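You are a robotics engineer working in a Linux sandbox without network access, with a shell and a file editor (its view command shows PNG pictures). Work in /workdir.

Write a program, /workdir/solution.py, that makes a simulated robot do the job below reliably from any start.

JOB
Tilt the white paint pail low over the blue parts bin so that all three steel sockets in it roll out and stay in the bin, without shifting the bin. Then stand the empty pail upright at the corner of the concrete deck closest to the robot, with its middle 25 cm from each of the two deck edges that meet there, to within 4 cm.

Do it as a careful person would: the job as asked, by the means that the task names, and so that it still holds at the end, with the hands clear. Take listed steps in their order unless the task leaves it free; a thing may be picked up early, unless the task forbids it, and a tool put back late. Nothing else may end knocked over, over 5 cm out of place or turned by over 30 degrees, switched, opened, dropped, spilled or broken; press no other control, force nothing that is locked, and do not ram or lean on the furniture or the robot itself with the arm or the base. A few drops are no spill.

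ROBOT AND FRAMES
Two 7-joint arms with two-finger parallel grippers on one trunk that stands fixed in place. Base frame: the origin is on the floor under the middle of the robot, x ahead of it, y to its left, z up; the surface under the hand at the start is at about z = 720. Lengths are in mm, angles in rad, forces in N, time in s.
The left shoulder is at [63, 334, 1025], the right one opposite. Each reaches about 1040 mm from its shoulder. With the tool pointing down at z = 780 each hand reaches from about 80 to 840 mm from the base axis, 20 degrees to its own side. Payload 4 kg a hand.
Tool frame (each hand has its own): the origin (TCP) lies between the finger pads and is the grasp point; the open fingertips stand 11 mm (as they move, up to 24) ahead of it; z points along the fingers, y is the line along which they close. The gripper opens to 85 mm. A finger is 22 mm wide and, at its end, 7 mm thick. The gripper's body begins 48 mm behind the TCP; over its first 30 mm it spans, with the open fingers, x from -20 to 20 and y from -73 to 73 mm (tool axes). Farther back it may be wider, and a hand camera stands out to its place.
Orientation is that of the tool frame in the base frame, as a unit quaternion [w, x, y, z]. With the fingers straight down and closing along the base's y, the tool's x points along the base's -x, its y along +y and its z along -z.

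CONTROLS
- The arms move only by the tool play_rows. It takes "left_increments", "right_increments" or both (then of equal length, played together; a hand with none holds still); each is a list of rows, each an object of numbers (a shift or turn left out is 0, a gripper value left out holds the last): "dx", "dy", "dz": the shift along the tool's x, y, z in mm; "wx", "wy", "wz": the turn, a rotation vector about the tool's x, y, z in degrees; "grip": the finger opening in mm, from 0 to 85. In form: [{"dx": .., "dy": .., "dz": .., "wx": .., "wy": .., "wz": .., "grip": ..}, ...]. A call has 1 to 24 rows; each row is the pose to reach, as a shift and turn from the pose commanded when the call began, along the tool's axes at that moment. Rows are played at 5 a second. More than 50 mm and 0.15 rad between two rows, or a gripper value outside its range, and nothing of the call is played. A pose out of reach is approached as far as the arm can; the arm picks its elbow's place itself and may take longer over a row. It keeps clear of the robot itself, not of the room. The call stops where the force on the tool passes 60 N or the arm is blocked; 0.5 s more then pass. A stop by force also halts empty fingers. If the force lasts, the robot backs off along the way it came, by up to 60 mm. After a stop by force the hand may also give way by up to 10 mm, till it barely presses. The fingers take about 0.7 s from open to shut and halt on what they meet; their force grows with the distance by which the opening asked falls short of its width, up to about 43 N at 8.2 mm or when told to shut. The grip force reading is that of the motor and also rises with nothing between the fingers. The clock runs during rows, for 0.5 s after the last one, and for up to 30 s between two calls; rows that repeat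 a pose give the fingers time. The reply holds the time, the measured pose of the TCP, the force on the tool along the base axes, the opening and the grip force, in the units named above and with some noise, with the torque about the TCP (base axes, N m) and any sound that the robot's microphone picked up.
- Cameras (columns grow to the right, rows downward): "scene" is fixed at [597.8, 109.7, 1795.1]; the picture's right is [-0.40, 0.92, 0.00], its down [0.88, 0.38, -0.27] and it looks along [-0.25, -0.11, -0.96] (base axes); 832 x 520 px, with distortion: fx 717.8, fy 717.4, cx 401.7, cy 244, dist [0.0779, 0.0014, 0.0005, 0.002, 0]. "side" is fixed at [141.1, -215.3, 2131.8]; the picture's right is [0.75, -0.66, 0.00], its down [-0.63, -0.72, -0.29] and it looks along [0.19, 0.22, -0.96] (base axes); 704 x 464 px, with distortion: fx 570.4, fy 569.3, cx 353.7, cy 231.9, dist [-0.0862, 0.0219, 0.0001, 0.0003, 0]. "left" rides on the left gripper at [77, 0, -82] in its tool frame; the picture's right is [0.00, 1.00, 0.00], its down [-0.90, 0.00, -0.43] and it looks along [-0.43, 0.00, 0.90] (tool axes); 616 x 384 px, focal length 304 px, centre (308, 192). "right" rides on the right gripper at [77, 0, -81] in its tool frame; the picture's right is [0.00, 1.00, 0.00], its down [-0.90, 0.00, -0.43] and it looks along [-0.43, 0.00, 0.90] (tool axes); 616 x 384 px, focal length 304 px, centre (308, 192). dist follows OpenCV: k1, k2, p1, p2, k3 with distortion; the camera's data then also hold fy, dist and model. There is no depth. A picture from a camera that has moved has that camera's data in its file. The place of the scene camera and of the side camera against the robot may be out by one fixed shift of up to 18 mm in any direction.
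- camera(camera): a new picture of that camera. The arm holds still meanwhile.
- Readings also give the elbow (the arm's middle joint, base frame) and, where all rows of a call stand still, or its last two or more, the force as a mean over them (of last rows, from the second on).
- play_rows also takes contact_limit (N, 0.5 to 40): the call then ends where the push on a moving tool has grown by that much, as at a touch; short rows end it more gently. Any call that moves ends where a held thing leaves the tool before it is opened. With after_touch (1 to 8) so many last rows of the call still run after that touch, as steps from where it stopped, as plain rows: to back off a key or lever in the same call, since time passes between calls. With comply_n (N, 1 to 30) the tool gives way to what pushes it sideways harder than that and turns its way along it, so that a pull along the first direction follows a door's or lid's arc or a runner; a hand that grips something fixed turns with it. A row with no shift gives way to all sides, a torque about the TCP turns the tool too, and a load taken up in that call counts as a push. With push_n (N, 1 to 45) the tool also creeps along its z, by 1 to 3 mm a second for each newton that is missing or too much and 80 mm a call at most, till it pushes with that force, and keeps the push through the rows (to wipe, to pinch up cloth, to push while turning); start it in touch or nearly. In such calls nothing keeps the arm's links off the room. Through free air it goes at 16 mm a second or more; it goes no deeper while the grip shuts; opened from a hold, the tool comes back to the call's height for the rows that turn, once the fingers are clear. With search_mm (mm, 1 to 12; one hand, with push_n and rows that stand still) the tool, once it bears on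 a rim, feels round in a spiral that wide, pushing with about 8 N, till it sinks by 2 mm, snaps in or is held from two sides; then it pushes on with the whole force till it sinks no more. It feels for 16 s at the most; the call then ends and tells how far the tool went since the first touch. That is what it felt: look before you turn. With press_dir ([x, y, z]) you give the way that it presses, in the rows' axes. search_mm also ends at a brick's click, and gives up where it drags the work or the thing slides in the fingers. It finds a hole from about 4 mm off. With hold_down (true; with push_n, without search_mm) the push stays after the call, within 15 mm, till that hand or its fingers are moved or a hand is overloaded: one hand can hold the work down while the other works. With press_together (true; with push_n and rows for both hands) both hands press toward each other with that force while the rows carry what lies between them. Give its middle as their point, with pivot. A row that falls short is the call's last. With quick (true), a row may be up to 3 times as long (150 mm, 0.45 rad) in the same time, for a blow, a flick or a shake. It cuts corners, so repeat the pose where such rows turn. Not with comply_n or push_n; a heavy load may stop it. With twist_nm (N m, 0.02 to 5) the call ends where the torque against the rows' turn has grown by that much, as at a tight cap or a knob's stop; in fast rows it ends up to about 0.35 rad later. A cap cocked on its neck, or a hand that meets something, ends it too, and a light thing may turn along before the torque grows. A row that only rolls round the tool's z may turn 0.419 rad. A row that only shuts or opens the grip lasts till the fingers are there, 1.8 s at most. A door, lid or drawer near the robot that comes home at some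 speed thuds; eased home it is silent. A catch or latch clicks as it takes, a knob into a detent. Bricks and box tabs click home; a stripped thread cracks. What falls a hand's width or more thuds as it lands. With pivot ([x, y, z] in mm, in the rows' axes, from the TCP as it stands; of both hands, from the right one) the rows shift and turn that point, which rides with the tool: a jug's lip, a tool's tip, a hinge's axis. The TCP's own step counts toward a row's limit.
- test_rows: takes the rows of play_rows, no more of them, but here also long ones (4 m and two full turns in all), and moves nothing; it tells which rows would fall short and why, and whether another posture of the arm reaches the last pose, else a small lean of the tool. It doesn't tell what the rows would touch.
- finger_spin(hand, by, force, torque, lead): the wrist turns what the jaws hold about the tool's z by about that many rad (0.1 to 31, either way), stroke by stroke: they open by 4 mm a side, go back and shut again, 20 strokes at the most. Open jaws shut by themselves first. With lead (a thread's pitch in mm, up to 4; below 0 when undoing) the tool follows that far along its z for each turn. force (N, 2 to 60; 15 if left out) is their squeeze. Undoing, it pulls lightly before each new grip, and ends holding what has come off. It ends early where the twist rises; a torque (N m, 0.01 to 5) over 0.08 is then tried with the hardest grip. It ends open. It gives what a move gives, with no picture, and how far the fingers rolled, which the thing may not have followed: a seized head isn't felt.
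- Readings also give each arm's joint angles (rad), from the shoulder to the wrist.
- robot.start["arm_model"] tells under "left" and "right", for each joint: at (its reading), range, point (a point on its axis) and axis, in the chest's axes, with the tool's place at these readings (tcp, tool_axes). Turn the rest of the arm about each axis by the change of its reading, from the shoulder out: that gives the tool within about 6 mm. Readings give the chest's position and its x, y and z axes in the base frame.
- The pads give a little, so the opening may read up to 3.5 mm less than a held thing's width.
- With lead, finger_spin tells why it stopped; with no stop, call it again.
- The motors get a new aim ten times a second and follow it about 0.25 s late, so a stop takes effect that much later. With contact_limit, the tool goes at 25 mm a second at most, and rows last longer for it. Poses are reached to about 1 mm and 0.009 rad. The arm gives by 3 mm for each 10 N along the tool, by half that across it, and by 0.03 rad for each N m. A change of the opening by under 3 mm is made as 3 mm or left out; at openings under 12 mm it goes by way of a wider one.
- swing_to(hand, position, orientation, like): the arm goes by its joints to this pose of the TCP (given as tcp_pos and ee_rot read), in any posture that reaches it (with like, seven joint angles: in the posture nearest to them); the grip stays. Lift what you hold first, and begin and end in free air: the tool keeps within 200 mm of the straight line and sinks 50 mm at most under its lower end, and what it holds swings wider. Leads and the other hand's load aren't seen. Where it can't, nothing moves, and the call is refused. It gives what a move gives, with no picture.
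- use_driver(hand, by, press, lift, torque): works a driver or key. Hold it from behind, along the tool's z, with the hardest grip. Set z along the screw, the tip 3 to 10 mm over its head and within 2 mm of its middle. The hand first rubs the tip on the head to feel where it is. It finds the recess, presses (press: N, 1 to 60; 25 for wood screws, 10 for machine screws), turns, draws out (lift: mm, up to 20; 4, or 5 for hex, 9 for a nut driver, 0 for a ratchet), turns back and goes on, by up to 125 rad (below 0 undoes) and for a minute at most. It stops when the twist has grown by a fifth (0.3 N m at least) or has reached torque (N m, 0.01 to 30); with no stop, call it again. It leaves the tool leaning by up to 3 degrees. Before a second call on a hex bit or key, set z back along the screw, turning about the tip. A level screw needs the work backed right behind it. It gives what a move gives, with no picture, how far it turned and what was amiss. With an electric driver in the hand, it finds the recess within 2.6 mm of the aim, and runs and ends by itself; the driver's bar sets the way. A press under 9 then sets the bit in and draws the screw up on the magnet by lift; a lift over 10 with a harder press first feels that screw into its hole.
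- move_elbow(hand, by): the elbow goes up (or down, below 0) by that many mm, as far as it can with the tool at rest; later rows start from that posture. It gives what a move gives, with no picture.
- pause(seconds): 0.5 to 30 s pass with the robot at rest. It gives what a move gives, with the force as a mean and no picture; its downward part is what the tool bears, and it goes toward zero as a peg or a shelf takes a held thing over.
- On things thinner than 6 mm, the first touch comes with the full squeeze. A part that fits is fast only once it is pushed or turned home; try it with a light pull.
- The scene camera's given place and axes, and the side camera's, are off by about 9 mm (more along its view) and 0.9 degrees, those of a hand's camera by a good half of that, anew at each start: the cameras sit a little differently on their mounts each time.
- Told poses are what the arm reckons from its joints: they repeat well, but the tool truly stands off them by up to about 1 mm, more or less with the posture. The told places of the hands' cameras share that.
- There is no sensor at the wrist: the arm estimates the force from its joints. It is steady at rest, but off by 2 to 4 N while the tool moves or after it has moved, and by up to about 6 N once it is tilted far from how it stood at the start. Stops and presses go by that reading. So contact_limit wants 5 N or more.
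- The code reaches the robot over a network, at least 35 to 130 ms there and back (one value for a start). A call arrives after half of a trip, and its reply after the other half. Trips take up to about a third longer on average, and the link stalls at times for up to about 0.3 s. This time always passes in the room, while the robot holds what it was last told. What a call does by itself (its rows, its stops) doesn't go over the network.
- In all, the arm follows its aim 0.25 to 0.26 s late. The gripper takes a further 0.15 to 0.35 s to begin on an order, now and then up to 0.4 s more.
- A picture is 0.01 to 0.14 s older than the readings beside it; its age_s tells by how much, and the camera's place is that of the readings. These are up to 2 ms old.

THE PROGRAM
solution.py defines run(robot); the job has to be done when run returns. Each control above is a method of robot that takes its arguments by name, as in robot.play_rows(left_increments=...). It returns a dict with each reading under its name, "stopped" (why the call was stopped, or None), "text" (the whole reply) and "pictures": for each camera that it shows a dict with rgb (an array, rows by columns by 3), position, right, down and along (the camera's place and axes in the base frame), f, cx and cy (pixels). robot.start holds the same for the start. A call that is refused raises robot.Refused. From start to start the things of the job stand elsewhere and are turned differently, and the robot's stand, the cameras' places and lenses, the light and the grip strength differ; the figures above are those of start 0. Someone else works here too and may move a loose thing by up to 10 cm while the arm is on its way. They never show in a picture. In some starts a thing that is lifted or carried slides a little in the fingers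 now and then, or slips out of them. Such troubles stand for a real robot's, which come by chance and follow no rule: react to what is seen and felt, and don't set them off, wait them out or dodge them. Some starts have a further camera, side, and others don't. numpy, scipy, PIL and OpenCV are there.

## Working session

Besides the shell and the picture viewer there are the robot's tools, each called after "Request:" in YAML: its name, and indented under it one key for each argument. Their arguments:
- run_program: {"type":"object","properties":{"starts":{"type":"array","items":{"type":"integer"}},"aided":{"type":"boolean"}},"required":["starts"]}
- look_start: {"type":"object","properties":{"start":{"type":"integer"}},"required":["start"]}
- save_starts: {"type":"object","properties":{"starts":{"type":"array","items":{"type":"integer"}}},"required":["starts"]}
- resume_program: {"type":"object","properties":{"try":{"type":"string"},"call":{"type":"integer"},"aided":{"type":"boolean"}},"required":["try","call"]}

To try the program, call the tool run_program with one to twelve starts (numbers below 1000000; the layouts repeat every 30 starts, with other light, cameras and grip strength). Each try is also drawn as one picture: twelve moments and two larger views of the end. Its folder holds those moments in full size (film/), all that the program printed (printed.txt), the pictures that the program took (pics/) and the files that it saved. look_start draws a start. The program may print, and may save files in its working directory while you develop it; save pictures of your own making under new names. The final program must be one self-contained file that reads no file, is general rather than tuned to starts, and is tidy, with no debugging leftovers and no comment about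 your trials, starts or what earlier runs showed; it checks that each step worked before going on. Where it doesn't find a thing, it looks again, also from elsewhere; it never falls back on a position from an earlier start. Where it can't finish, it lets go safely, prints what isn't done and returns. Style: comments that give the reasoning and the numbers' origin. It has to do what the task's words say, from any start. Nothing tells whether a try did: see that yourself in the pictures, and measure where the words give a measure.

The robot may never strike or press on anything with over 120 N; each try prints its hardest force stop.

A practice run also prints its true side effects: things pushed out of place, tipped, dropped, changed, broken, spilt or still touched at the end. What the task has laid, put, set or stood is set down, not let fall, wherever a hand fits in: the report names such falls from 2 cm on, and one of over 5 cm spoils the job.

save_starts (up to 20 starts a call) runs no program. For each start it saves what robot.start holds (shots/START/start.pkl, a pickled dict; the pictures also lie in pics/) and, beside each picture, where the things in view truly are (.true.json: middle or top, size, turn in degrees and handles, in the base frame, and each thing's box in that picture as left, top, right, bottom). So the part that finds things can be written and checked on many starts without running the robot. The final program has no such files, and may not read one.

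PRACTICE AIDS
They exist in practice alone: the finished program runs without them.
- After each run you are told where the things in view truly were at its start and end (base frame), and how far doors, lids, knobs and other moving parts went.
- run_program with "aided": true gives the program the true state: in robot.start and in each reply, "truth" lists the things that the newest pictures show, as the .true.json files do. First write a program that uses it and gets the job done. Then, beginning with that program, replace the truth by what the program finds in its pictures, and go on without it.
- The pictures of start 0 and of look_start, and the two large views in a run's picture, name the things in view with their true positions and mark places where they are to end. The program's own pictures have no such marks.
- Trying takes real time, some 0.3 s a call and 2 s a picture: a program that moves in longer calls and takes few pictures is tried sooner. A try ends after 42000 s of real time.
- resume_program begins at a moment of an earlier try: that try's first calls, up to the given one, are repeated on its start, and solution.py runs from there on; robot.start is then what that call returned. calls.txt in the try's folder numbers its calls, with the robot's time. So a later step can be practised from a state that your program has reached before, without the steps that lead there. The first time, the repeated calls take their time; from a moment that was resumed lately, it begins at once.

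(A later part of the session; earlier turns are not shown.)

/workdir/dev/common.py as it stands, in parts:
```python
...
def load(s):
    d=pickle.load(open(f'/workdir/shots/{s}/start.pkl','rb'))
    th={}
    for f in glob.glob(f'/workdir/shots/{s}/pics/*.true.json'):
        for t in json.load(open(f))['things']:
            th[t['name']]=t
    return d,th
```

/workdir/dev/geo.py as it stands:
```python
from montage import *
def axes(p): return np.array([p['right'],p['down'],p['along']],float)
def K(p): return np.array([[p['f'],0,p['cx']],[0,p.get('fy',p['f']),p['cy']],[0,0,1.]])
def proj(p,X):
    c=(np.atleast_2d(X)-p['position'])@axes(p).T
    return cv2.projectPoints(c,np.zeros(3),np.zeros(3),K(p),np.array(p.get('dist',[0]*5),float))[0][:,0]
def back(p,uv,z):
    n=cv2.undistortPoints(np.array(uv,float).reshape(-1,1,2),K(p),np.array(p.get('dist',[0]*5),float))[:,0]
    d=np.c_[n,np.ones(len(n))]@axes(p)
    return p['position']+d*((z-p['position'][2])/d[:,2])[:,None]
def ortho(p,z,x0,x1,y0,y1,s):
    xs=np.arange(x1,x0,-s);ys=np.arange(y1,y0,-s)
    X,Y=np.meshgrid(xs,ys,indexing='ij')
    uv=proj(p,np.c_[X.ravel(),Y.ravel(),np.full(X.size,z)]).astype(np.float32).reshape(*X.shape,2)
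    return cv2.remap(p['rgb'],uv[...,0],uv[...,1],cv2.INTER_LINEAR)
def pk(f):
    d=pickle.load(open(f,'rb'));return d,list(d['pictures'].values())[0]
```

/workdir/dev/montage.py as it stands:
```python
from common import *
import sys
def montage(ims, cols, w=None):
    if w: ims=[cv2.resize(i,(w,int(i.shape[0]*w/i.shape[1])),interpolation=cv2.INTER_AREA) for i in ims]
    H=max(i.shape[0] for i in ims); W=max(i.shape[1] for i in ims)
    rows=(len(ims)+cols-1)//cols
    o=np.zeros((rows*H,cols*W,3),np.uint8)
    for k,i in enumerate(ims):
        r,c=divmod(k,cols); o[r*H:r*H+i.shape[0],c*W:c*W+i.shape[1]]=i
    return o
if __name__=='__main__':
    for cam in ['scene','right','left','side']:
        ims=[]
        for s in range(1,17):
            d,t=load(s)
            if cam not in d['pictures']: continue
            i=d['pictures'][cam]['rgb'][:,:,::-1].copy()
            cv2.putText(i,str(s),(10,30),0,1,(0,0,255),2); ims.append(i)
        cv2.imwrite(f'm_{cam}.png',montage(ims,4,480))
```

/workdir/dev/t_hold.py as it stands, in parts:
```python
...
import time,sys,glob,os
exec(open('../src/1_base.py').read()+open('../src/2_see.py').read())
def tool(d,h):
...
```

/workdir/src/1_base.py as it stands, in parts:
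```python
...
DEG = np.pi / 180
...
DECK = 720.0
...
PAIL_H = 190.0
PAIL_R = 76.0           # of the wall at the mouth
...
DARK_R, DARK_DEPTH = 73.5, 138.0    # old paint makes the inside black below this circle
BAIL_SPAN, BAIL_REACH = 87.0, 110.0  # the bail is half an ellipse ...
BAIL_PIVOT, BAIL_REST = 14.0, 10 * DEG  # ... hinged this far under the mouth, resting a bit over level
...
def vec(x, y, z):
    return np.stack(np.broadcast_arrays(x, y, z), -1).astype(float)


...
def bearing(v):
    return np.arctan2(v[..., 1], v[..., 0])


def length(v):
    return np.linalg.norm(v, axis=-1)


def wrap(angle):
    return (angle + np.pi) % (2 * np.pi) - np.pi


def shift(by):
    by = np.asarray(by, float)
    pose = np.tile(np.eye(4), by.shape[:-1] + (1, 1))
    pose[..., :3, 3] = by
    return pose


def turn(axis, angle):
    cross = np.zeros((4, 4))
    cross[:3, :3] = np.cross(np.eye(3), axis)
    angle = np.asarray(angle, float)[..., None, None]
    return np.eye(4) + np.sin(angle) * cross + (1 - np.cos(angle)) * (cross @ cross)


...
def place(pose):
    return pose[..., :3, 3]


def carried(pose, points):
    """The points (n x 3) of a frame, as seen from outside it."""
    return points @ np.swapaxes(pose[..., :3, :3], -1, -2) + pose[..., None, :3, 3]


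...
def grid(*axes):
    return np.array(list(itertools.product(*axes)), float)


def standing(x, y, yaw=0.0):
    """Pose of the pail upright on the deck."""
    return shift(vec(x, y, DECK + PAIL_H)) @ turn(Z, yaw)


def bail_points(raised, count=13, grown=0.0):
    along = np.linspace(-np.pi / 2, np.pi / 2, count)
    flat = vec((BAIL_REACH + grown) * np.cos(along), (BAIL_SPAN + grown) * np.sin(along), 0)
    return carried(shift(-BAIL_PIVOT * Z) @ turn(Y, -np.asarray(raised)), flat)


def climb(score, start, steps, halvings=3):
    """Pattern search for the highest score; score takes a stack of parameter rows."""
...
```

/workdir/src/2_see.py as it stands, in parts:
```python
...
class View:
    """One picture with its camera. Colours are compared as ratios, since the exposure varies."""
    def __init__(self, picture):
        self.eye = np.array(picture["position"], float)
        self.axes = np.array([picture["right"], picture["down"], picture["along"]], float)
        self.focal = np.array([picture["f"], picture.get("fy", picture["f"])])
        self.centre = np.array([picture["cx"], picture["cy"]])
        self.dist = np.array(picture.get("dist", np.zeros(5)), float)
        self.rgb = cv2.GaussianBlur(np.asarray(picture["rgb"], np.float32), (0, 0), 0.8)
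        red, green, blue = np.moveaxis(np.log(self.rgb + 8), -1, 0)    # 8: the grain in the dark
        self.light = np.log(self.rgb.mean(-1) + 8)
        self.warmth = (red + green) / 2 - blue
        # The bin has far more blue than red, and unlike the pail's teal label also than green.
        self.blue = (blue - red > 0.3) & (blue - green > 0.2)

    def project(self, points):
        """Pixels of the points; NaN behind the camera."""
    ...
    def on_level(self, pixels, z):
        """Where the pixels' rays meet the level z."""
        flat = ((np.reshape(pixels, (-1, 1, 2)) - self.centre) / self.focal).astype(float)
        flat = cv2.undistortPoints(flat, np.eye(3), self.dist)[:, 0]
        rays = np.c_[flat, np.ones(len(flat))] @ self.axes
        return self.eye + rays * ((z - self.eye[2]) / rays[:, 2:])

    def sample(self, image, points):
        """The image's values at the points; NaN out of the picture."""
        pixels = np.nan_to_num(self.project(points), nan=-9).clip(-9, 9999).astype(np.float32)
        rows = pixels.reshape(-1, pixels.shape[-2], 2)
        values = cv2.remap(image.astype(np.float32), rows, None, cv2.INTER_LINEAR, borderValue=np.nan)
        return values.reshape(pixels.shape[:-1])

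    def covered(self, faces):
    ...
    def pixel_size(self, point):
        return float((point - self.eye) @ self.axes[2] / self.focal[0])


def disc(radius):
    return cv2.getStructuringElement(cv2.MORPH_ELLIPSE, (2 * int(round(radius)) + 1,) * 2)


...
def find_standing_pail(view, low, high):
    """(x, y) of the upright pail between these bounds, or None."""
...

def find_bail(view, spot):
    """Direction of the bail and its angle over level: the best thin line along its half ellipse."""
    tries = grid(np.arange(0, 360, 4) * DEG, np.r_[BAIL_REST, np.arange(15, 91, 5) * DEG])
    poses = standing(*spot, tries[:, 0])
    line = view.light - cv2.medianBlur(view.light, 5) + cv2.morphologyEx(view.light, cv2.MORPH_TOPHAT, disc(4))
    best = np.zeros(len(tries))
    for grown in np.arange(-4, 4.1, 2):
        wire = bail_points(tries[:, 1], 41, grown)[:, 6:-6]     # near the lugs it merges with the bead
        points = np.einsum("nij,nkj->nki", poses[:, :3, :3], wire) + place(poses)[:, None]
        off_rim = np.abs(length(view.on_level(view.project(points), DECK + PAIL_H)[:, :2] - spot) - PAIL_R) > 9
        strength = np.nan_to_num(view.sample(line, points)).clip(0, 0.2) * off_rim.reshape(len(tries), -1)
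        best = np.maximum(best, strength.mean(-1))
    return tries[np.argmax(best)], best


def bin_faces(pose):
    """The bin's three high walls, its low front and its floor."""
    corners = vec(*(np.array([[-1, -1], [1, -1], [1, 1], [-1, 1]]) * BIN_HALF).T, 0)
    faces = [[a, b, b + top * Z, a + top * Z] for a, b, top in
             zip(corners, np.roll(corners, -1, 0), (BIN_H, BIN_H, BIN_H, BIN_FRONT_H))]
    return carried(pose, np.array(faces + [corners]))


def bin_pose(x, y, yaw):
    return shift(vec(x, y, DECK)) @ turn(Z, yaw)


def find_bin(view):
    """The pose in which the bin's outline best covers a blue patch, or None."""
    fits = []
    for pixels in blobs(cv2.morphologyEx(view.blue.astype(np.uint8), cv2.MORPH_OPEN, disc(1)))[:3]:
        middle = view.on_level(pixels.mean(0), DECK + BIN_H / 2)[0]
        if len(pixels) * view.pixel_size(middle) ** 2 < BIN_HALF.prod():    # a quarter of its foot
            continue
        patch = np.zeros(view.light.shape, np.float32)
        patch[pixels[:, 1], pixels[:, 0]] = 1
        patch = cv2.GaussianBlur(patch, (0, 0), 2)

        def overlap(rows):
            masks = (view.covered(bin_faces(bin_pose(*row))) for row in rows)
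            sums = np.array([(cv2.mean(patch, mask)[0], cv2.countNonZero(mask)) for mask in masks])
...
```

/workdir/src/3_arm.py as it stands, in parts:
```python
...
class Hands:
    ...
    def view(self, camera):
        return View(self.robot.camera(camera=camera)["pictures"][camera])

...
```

View /workdir/dev/m.png

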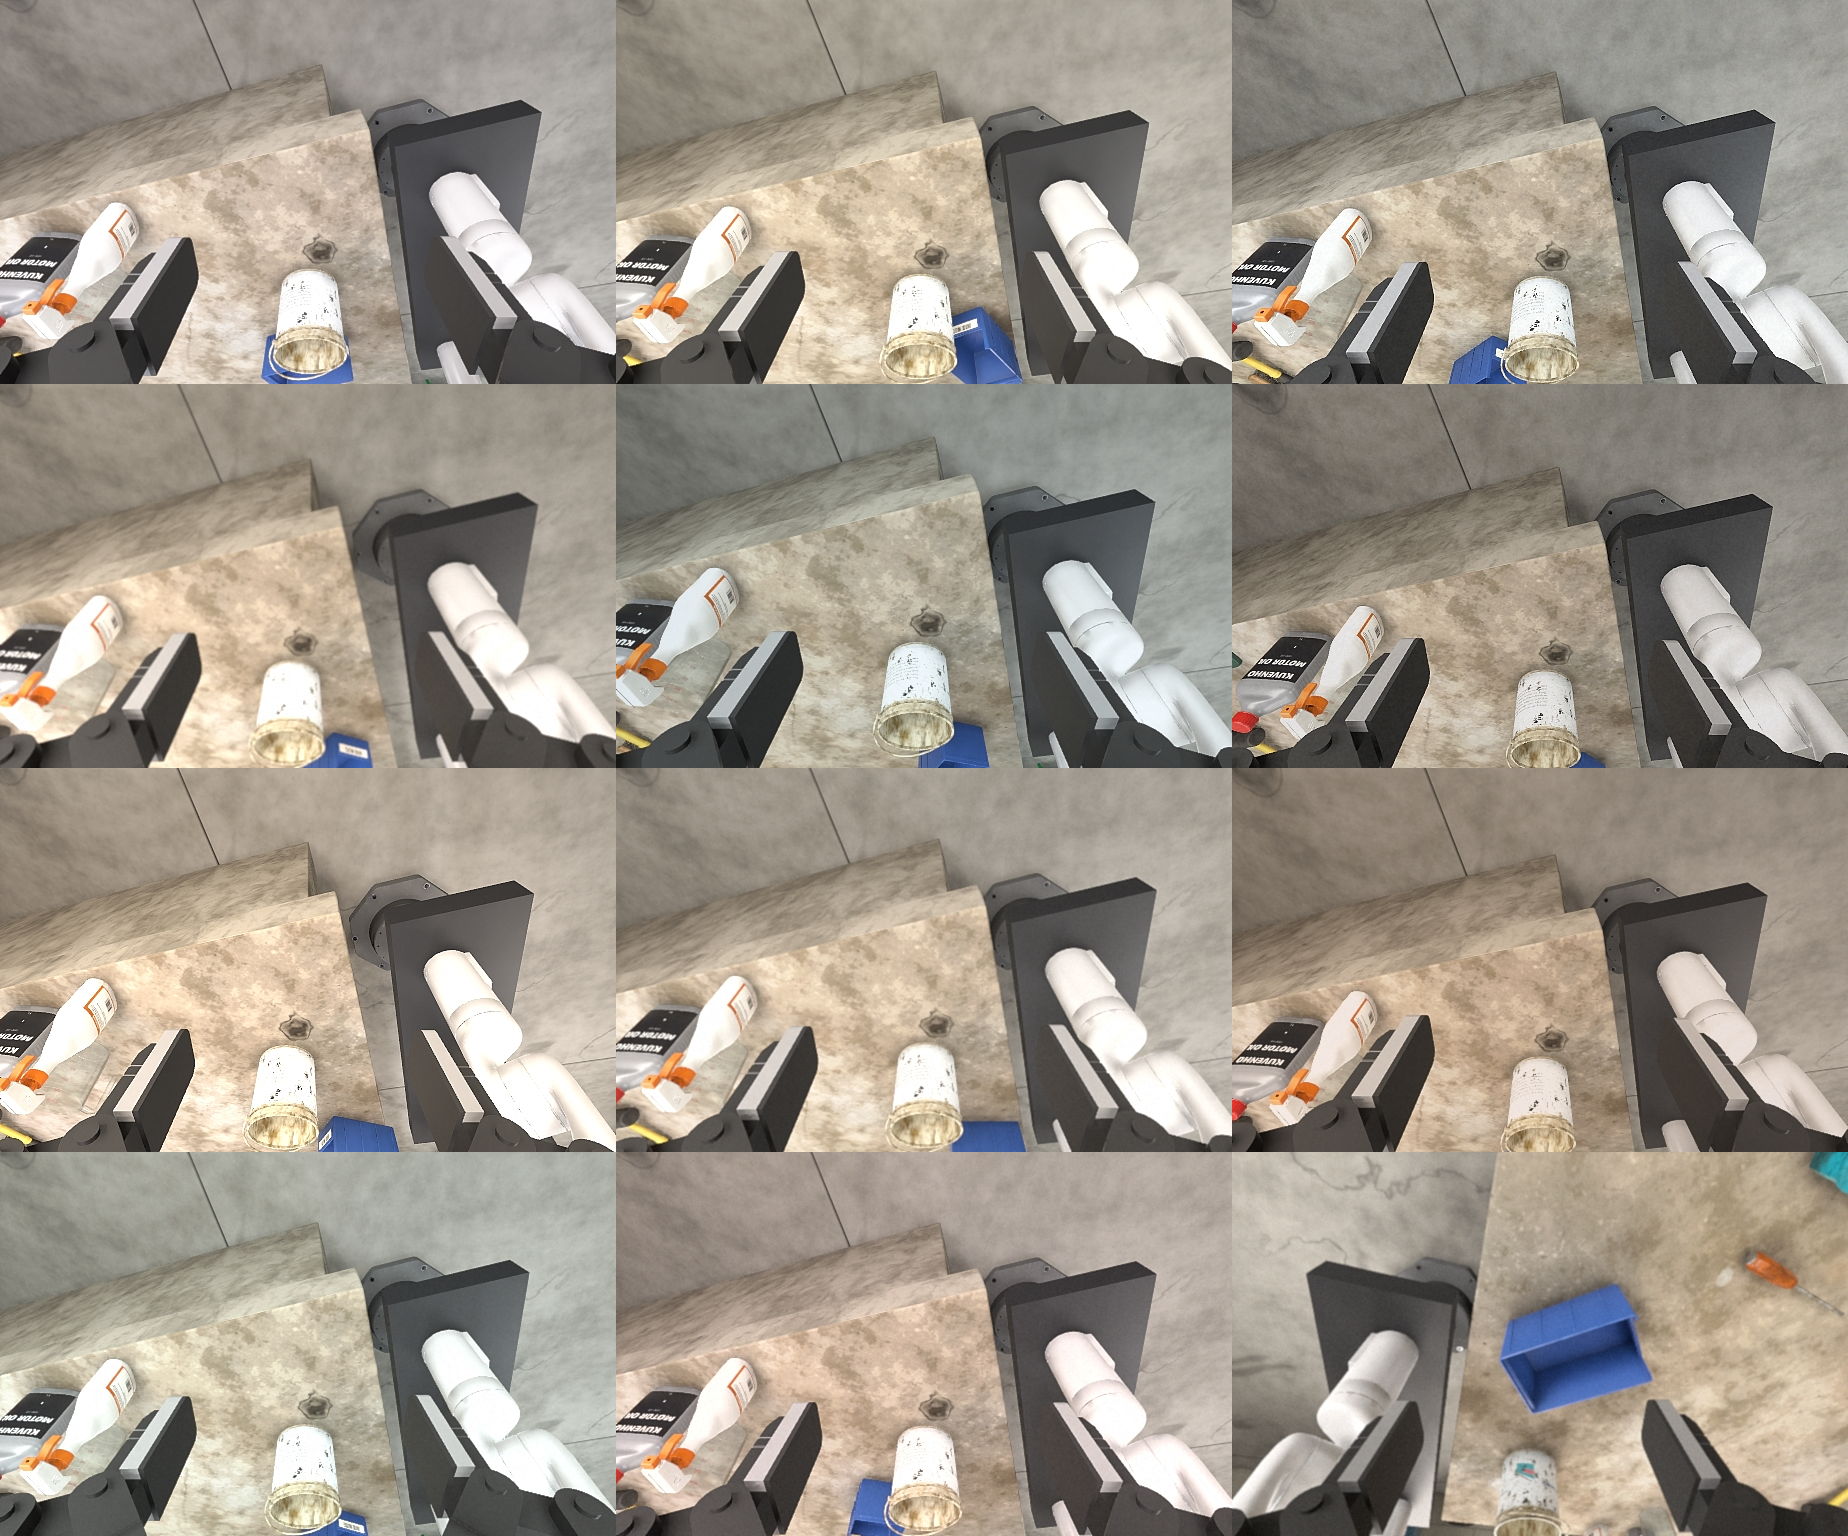

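View /workdir/dev/m2.png

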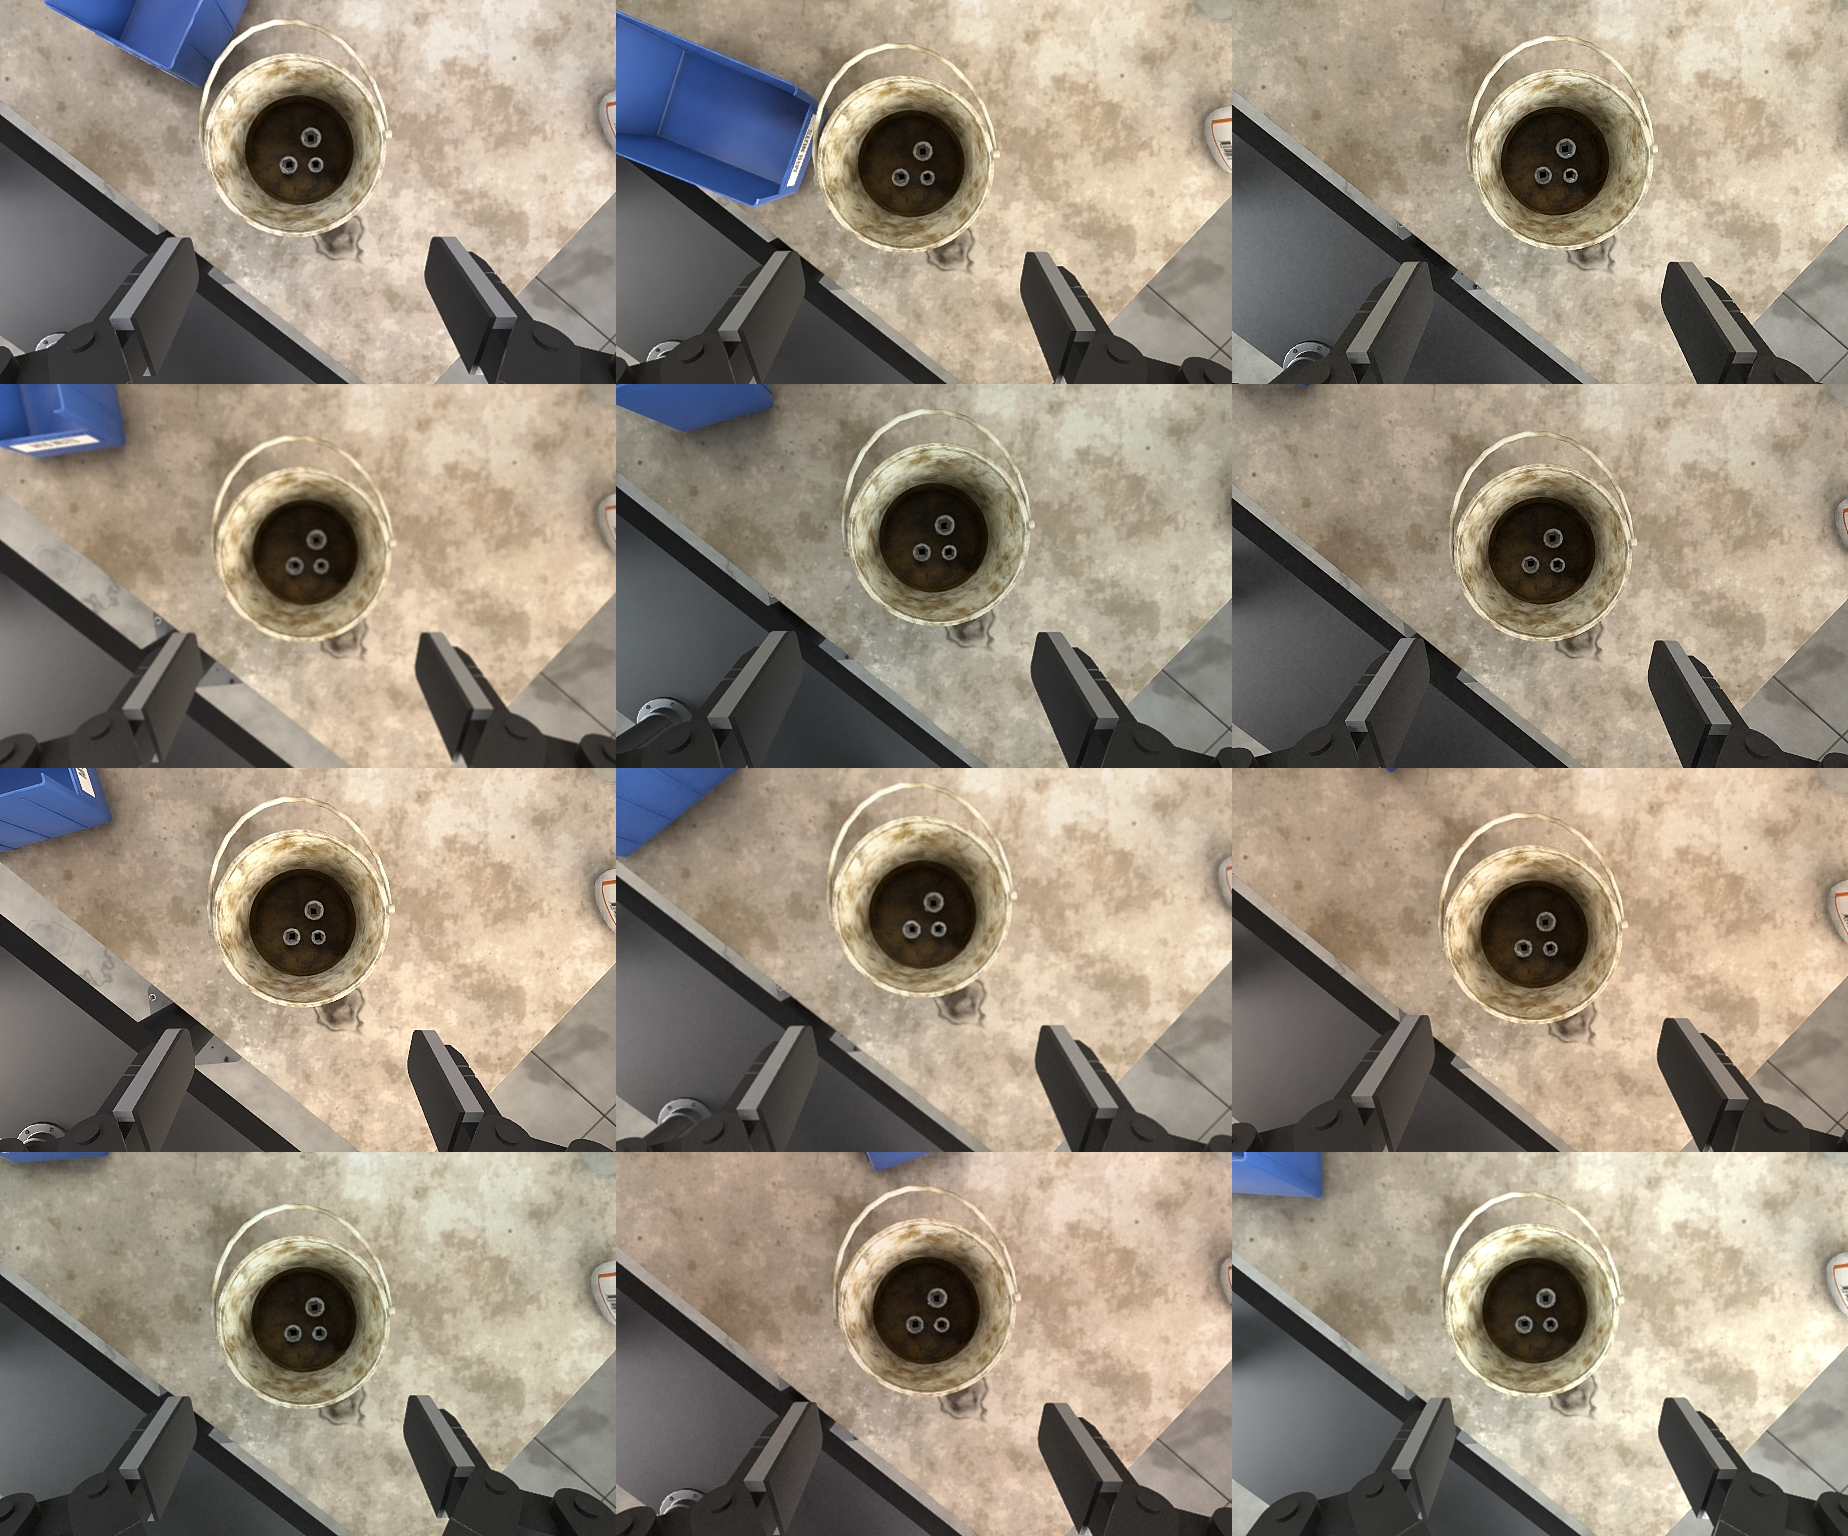

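```bash
cd /workdir/dev && cat > t_bail.py <<'E'
from geo import *
import time
exec(''.join(open(f'../src/{n}.py').read() for n in ('1_base','2_see')))
acc=[];ims=[]
for s in range(12):
    pics,T=pickle.load(open(f'../runs/007_start{s}/survey.pkl','rb'))
    v=View(pics[3][1]);P=np.array(T['paint pail']['centre'][:2])
    p=find_standing_pail(v,v.eye[:2]-150,v.eye[:2]+150)
    b,m=find_bin(View(pics[4][1]));B=T['parts bin']
    print(s,np.round(p-P,1),np.round(b[:2,3]-B['centre'][:2],1),round(wrap(bearing(b[:3,0])-(B['yaw']+90)*DEG)/DEG,1),round(m,2))
    g=grid(np.arange(-130,130,.5),np.arange(-130,130,.5),[0])
    o=v.sample(v.light,carried(standing(*p,48.8*DEG),g).reshape(520,520,3));acc.append(o-np.nanmean(o))
    if s<2: 
        ims.append((np.nan_to_num(v.rgb[...,0]*0+np.log(v.rgb[...,0]+8)-np.log(v.rgb[...,2]+8))*400+60).clip(0,255).astype(np.uint8))
a=(np.nanmean(acc,0)*150+120).clip(0,255).astype(np.uint8);a=cv2.cvtColor(a,cv2.COLOR_GRAY2BGR)
w=bail_points(BAIL_REST,41)
for x,y,z in w:
    k=285/(285-z);cv2.circle(a,(int((y*k+130)*2),int((x*k+130)*2)),1,(0,0,255),-1)
cv2.imwrite('m.png',montage([a]+[cv2.cvtColor(i,cv2.COLOR_GRAY2BGR) for i in ims],3))
E
python3 t_bail.py
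```

```text
0 [8.5 7.2] [-2.7  2. ] 0.0 0.94
1 [-4.2  4.6] [ 3.2 -2.7] 0.0 0.95
2 [-0.7 -4.2] [-5.   0.8] 0.0 0.95
3 [ 0.3 -0.4] [-1.4 -0.2] 1.0 0.95
4 [2.6 6.1] [7.1 0.2] 0.0 0.94
5 [-0.7  1.9] [ 8.2 -2. ] -0.0 0.95
6 [-6.9  2.8] [-1.8 -0.6] 0.5 0.94
7 [-0.9 -0.4] [-4.8  0.1] 0.5 0.95
8 [-0.6  0.2] [-1.6 -1.4] -1.0 0.95
9 [-2.8  7.5] [3.  2.6] 1.0 0.95
10 [ 0.7 -1. ] [-3.   2.8] 0.0 0.95
11 [ 7.1 -2.1] [-0.1  6.6] 1.0 0.95
```

View /workdir/dev/m.png

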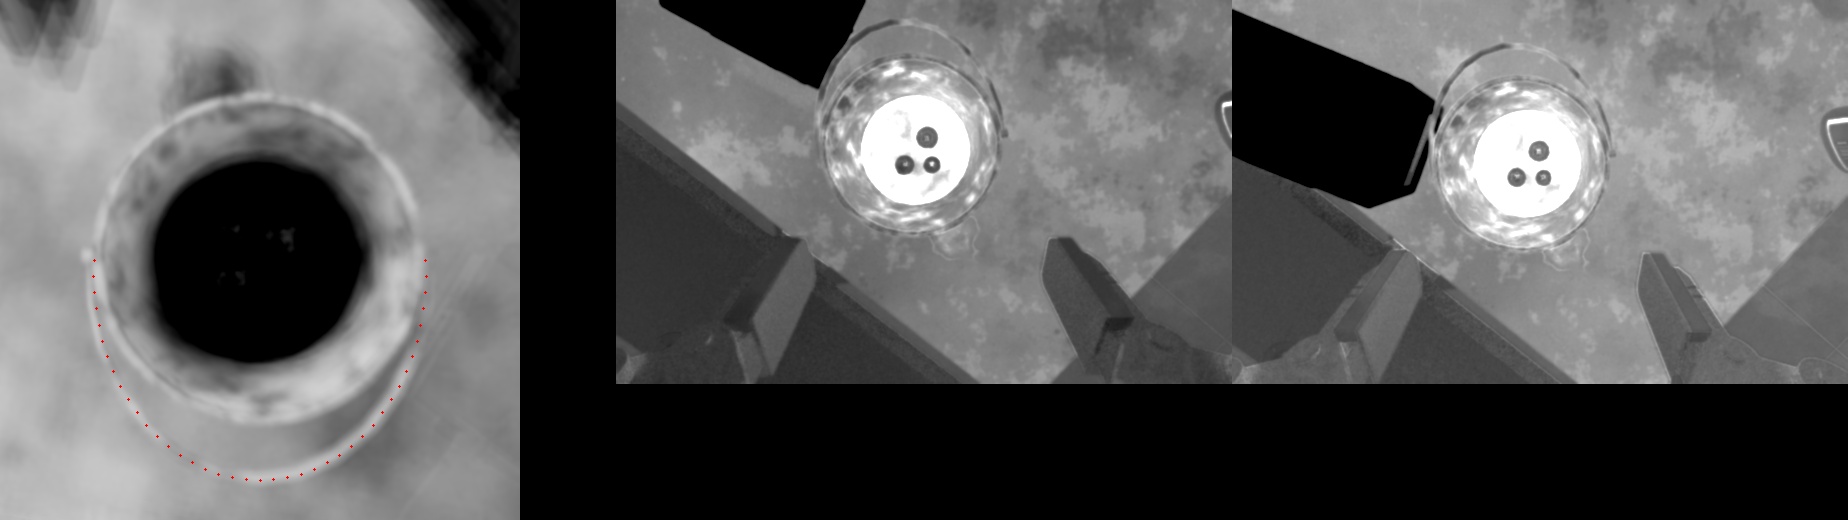

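```bash
cd /workdir && python3 - <<'E'
s=open('src/2_see.py').read()
s=s.replace("self.warmth = (red + green) / 2 - blue","self.warmth = red - blue")
s=s.replace('''        pixels = np.nan_to_num(self.project(points), nan=-9).clip(-9, 9999).astype(np.float32)
        rows = pixels.reshape(-1, pixels.shape[-2], 2)
        values = cv2.remap(image.astype(np.float32), rows, None, cv2.INTER_LINEAR, borderValue=np.nan)
        return values.reshape(pixels.shape[:-1])
''','''        return values_at(image, self.project(points))
''')
s=s.replace('''def disc(radius):''','''def values_at(image, pixels):
    rows = np.nan_to_num(pixels, nan=-9).clip(-9, 9999).astype(np.float32).reshape(-1, pixels.shape[-2], 2)
    values = cv2.remap(image.astype(np.float32), rows, None, cv2.INTER_LINEAR, borderValue=np.nan)
    return values.reshape(pixels.shape[:-1])


def disc(radius):''')
a=s.index('def find_bail');b=s.index('def bin_faces')
s=s[:a]+'''def find_bail(view, spot):
    """(direction, angle over level) of the bail, or None: the best thin bright line of its shape."""
    def brightness(rows):
        direction, raised, x, y = rows.T
        # Near the lugs the wire merges with the bead, so its ends are left out.
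        wire = view.project(carried(standing(spot[0] + x, spot[1] + y, direction), bail_points(raised, 49)[:, 6:-6]))
        across = np.gradient(wire, axis=1)[..., ::-1] * (1, -1)
        across *= 6 / view.pixel_size(vec(*spot, DECK + PAIL_H)) / length(across)[..., None]    # the wire is 6 thick
        left, middle, right = (values_at(view.light, wire + way * across) for way in (-1, 0, 1))
        ridge = np.nan_to_num(middle - np.maximum(left, right)).clip(0, 0.1) / 0.1
        radius = length(view.on_level(wire, DECK + PAIL_H)[:, :2] - spot).reshape(ridge.shape)
        return (ridge * (np.abs(radius - PAIL_R) > 9)).mean(-1)

    tries = grid(np.arange(0, 360, 4) * DEG, np.r_[BAIL_REST, np.arange(16, 91, 3) * DEG], (-2, 2), (-2, 2))
    scores = brightness(tries)
    direction, raised = tries[np.argmax(scores), :2]
    return (direction, raised), scores, tries


def find_corner(view):
    """A frame in a corner of the deck, x and y along its edges, from a picture taken over it; or None.

    The concrete is warmer in colour than the floor and the robot. On a map of that, the quarter
    plane that holds the most deck and the least else is sought for each direction of its edges.
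    """
    cell, half = 4, 150
    warmth = view.warmth.copy()
    rows, columns = np.indices(warmth.shape)
    warmth[(rows > view.centre[1] + 25) & (np.abs(columns - view.centre[0]) > 85)] = np.nan     # the open fingers
    below = shift(vec(*view.eye[:2], DECK))
    cells = vec(*(np.indices((2 * half,) * 2) - half) * cell, 0)
    chart = view.sample(warmth, carried(below, cells))
    usual = np.nanmedian(chart)
    levels = (chart[~np.isnan(chart)] - usual).clip(-0.25, 0.25)    # leaves out what is vividly coloured
    split = usual + (cv2.threshold(np.uint8(levels * 500 + 125), 0, 1, cv2.THRESH_OTSU)[0] - 125) / 500
    is_deck = np.tanh((warmth - split) / 0.03)

    fits = []
    for yaw in np.arange(0, 90, 2) * DEG:
        chart = np.nan_to_num(view.sample(is_deck, carried(below @ turn(Z, yaw), cells)))
        for quarter in range(4):
            held = np.rot90(chart, -quarter)[::-1, ::-1].cumsum(0).cumsum(1)[::-1, ::-1]
            tip = np.unravel_index(np.argmax(held), held.shape)
            fits.append((held[tip], *place(below @ turn(Z, yaw + quarter * np.pi / 2) @ shift(cells[tip]))[:2],
                         yaw + quarter * np.pi / 2))

    def edge_steps(rows, gap=5):
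        """For each of the two edges, along how many mm the colour changes across it."""
        along = np.arange(0, 600, cell)
        frames = deck_pose(*rows.T)
        inner, outer = (view.sample(is_deck, carried(frames, np.r_[vec(along, side, 0), vec(side, along, 0)]))
                        for side in (gap, -gap))
        return np.nan_to_num(inner - outer).reshape(len(rows), 2, -1).sum(-1) * cell / 2

    best, _ = climb(lambda rows: edge_steps(rows).sum(-1), max(fits)[1:], (4, 4, DEG))
    print('edges', edge_steps(best[None], 8))
    return deck_pose(*best) if edge_steps(best[None], 8).min() > 100 else None


'''+s[b:]
s=s.replace('''def bin_pose(x, y, yaw):
    return shift(vec(x, y, DECK)) @ turn(Z, yaw)


''','').replace('bin_pose(','deck_pose(').replace("return (deck_pose(*best) if match > 0.6 else None), match","return deck_pose(*best) if match > 0.6 else None")
open('src/2_see.py','w').write(s)
s=open('src/1_base.py').read()
s=s.replace('''def standing(x, y, yaw=0.0):
    """Pose of the pail upright on the deck."""
    return shift(vec(x, y, DECK + PAIL_H)) @ turn(Z, yaw)
''','''def deck_pose(x, y, yaw=0.0):
    return shift(vec(x, y, DECK)) @ turn(Z, yaw)


def standing(x, y, yaw=0.0):
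    """Pose of the pail upright on the deck."""
    return shift(PAIL_H * Z) @ deck_pose(x, y, yaw)
''').replace('''def bail_points(raised, count=13, grown=0.0):''','def bail_points(raised, count=13):').replace('(BAIL_REACH + grown)','BAIL_REACH').replace('(BAIL_SPAN + grown)','BAIL_SPAN').replace('87.0, 110.0','88.0, 109.0')
open('src/1_base.py','w').write(s)
E
cd dev && cat > t_bail.py <<'E'
from geo import *
import time
exec(''.join(open(f'../src/{n}.py').read() for n in ('1_base','2_see')))
for s in range(12):
    pics,T=pickle.load(open(f'../runs/007_start{s}/survey.pkl','rb'))
    v=View(pics[3][1]);P=np.array(T['paint pail']['centre'][:2])
    p=find_standing_pail(v,v.eye[:2]-150,v.eye[:2]+150);t0=time.time()
    (a,e),sc,tr=find_bail(v,p);far=(np.abs(wrap(tr[:,0]-a))>.5)|(np.abs(tr[:,1]-e)>.4)
    t1=time.time();c=find_corner(v)
    print(s,f'bail {a/DEG:.0f} {e/DEG:.0f} {sc.max():.2f}/{sc[far].max():.2f} {t1-t0:.1f}s', None if c is None else (np.round(c[:2,3]-P-(-230,-420)),round(bearing(c[:3,0])/DEG,1)),f'{time.time()-t1:.1f}s')
    print('   others',find_corner(View(pics[4][1])),find_corner(View(pics[1][1])))
E
python3 t_bail.py
```

```text
edges [[ 18.867401 279.68646 ]]
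0 bail 48 22 0.87/0.43 0.1s None 0.4s
edges [[ -3.0493612 195.90411  ]]
edges [[223.1349   97.56982]]
   others None None
edges [[  0.      104.70308]]
1 bail 44 10 0.85/0.58 0.1s None 0.4s
edges [[17.688093  0.      ]]
edges [[146.15593    6.903346]]
   others None None
edges [[287.81537   0.     ]]
2 bail 44 25 0.80/0.32 0.1s None 0.4s
edges [[ 0.        -1.5546986]]
edges [[ 43.152126 104.64405 ]]
   others None None
edges [[372.5462   33.65423]]
3 bail 48 10 0.83/0.54 0.1s None 0.4s
edges [[ 48.307514 224.6878  ]]
edges [[26.097252  -1.3527526]]
   others None None
edges [[440.05173     6.8044667]]
4 bail 48 22 0.82/0.44 0.2s None 0.5s
edges [[ 45.040035 238.85126 ]]
edges [[32.197014 55.20804 ]]
   others None None
edges [[9.321531  2.9595644]]
5 bail 48 16 0.84/0.49 0.1s None 0.4s
edges [[1.9566594e+02 7.5432420e-02]]
edges [[0. 0.]]
   others None None
edges [[370.29144   34.368694]]
6 bail 44 10 0.86/0.51 0.1s None 0.4s
edges [[6.033953 0.      ]]
edges [[-0.01887441 16.080599  ]]
   others None None
edges [[420.35968   59.786118]]
7 bail 48 16 0.79/0.54 0.1s None 0.4s
edges [[  0.     302.0207]]
edges [[-3.810525e-03  3.665322e+01]]
   others None None
edges [[2.8215313 8.668291 ]]
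8 bail 52 16 0.84/0.44 0.1s None 0.4s
edges [[20.926998 41.150932]]
edges [[58.690144 76.21469 ]]
   others None None
edges [[ 1.4586716 13.047775 ]]
9 bail 44 10 0.84/0.52 0.1s None 0.4s
edges [[ 81.73554 217.6171 ]]
edges [[0. 0.]]
   others None None
edges [[3.04532   4.7561946]]
10 bail 48 16 0.86/0.54 0.1s None 0.4s
edges [[0. 0.]]
edges [[21.28812  69.335236]]
   others None None
edges [[405.49414   15.652288]]
11 bail 48 10 0.58/0.51 0.1s None 0.4s
edges [[  8.360482 246.83934 ]]
edges [[54.935246 97.384766]]
   others None None
```

```bash
cd /workdir/dev && cat > t_c.py <<'E'
from geo import *
exec(''.join(open(f'../src/{n}.py').read() for n in ('1_base','2_see')))
ims=[]
for s in (0,4,8,11):
    pics,T=pickle.load(open(f'../runs/007_start{s}/survey.pkl','rb'))
    v=View(pics[3][1])
    for f in (v.warmth,v.warmth+.25*(v.light-np.median(v.light))):
        ims.append(cv2.applyColorMap(((f+.15)*400).clip(0,255).astype(np.uint8),cv2.COLORMAP_JET))
    print([ (round(float(np.median(v.warmth[r])),2),round(float(np.median(v.light[r])),2)) for r in (np.s_[20:120,420:580],np.s_[270:300,570:610],np.s_[200:260,10:60])])
cv2.imwrite('m.png',montage(ims,4,460))
E
python3 t_c.py
```

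```text
[(0.15, 5.34), (0.07, 5.05), (-0.03, 4.82)]
[(0.15, 5.22), (0.05, 4.91), (-0.08, 4.63)]
[(0.27, 5.31), (0.2, 4.91), (0.09, 4.67)]
[(0.15, 5.4), (0.07, 5.15), (-0.05, 4.89)]
```

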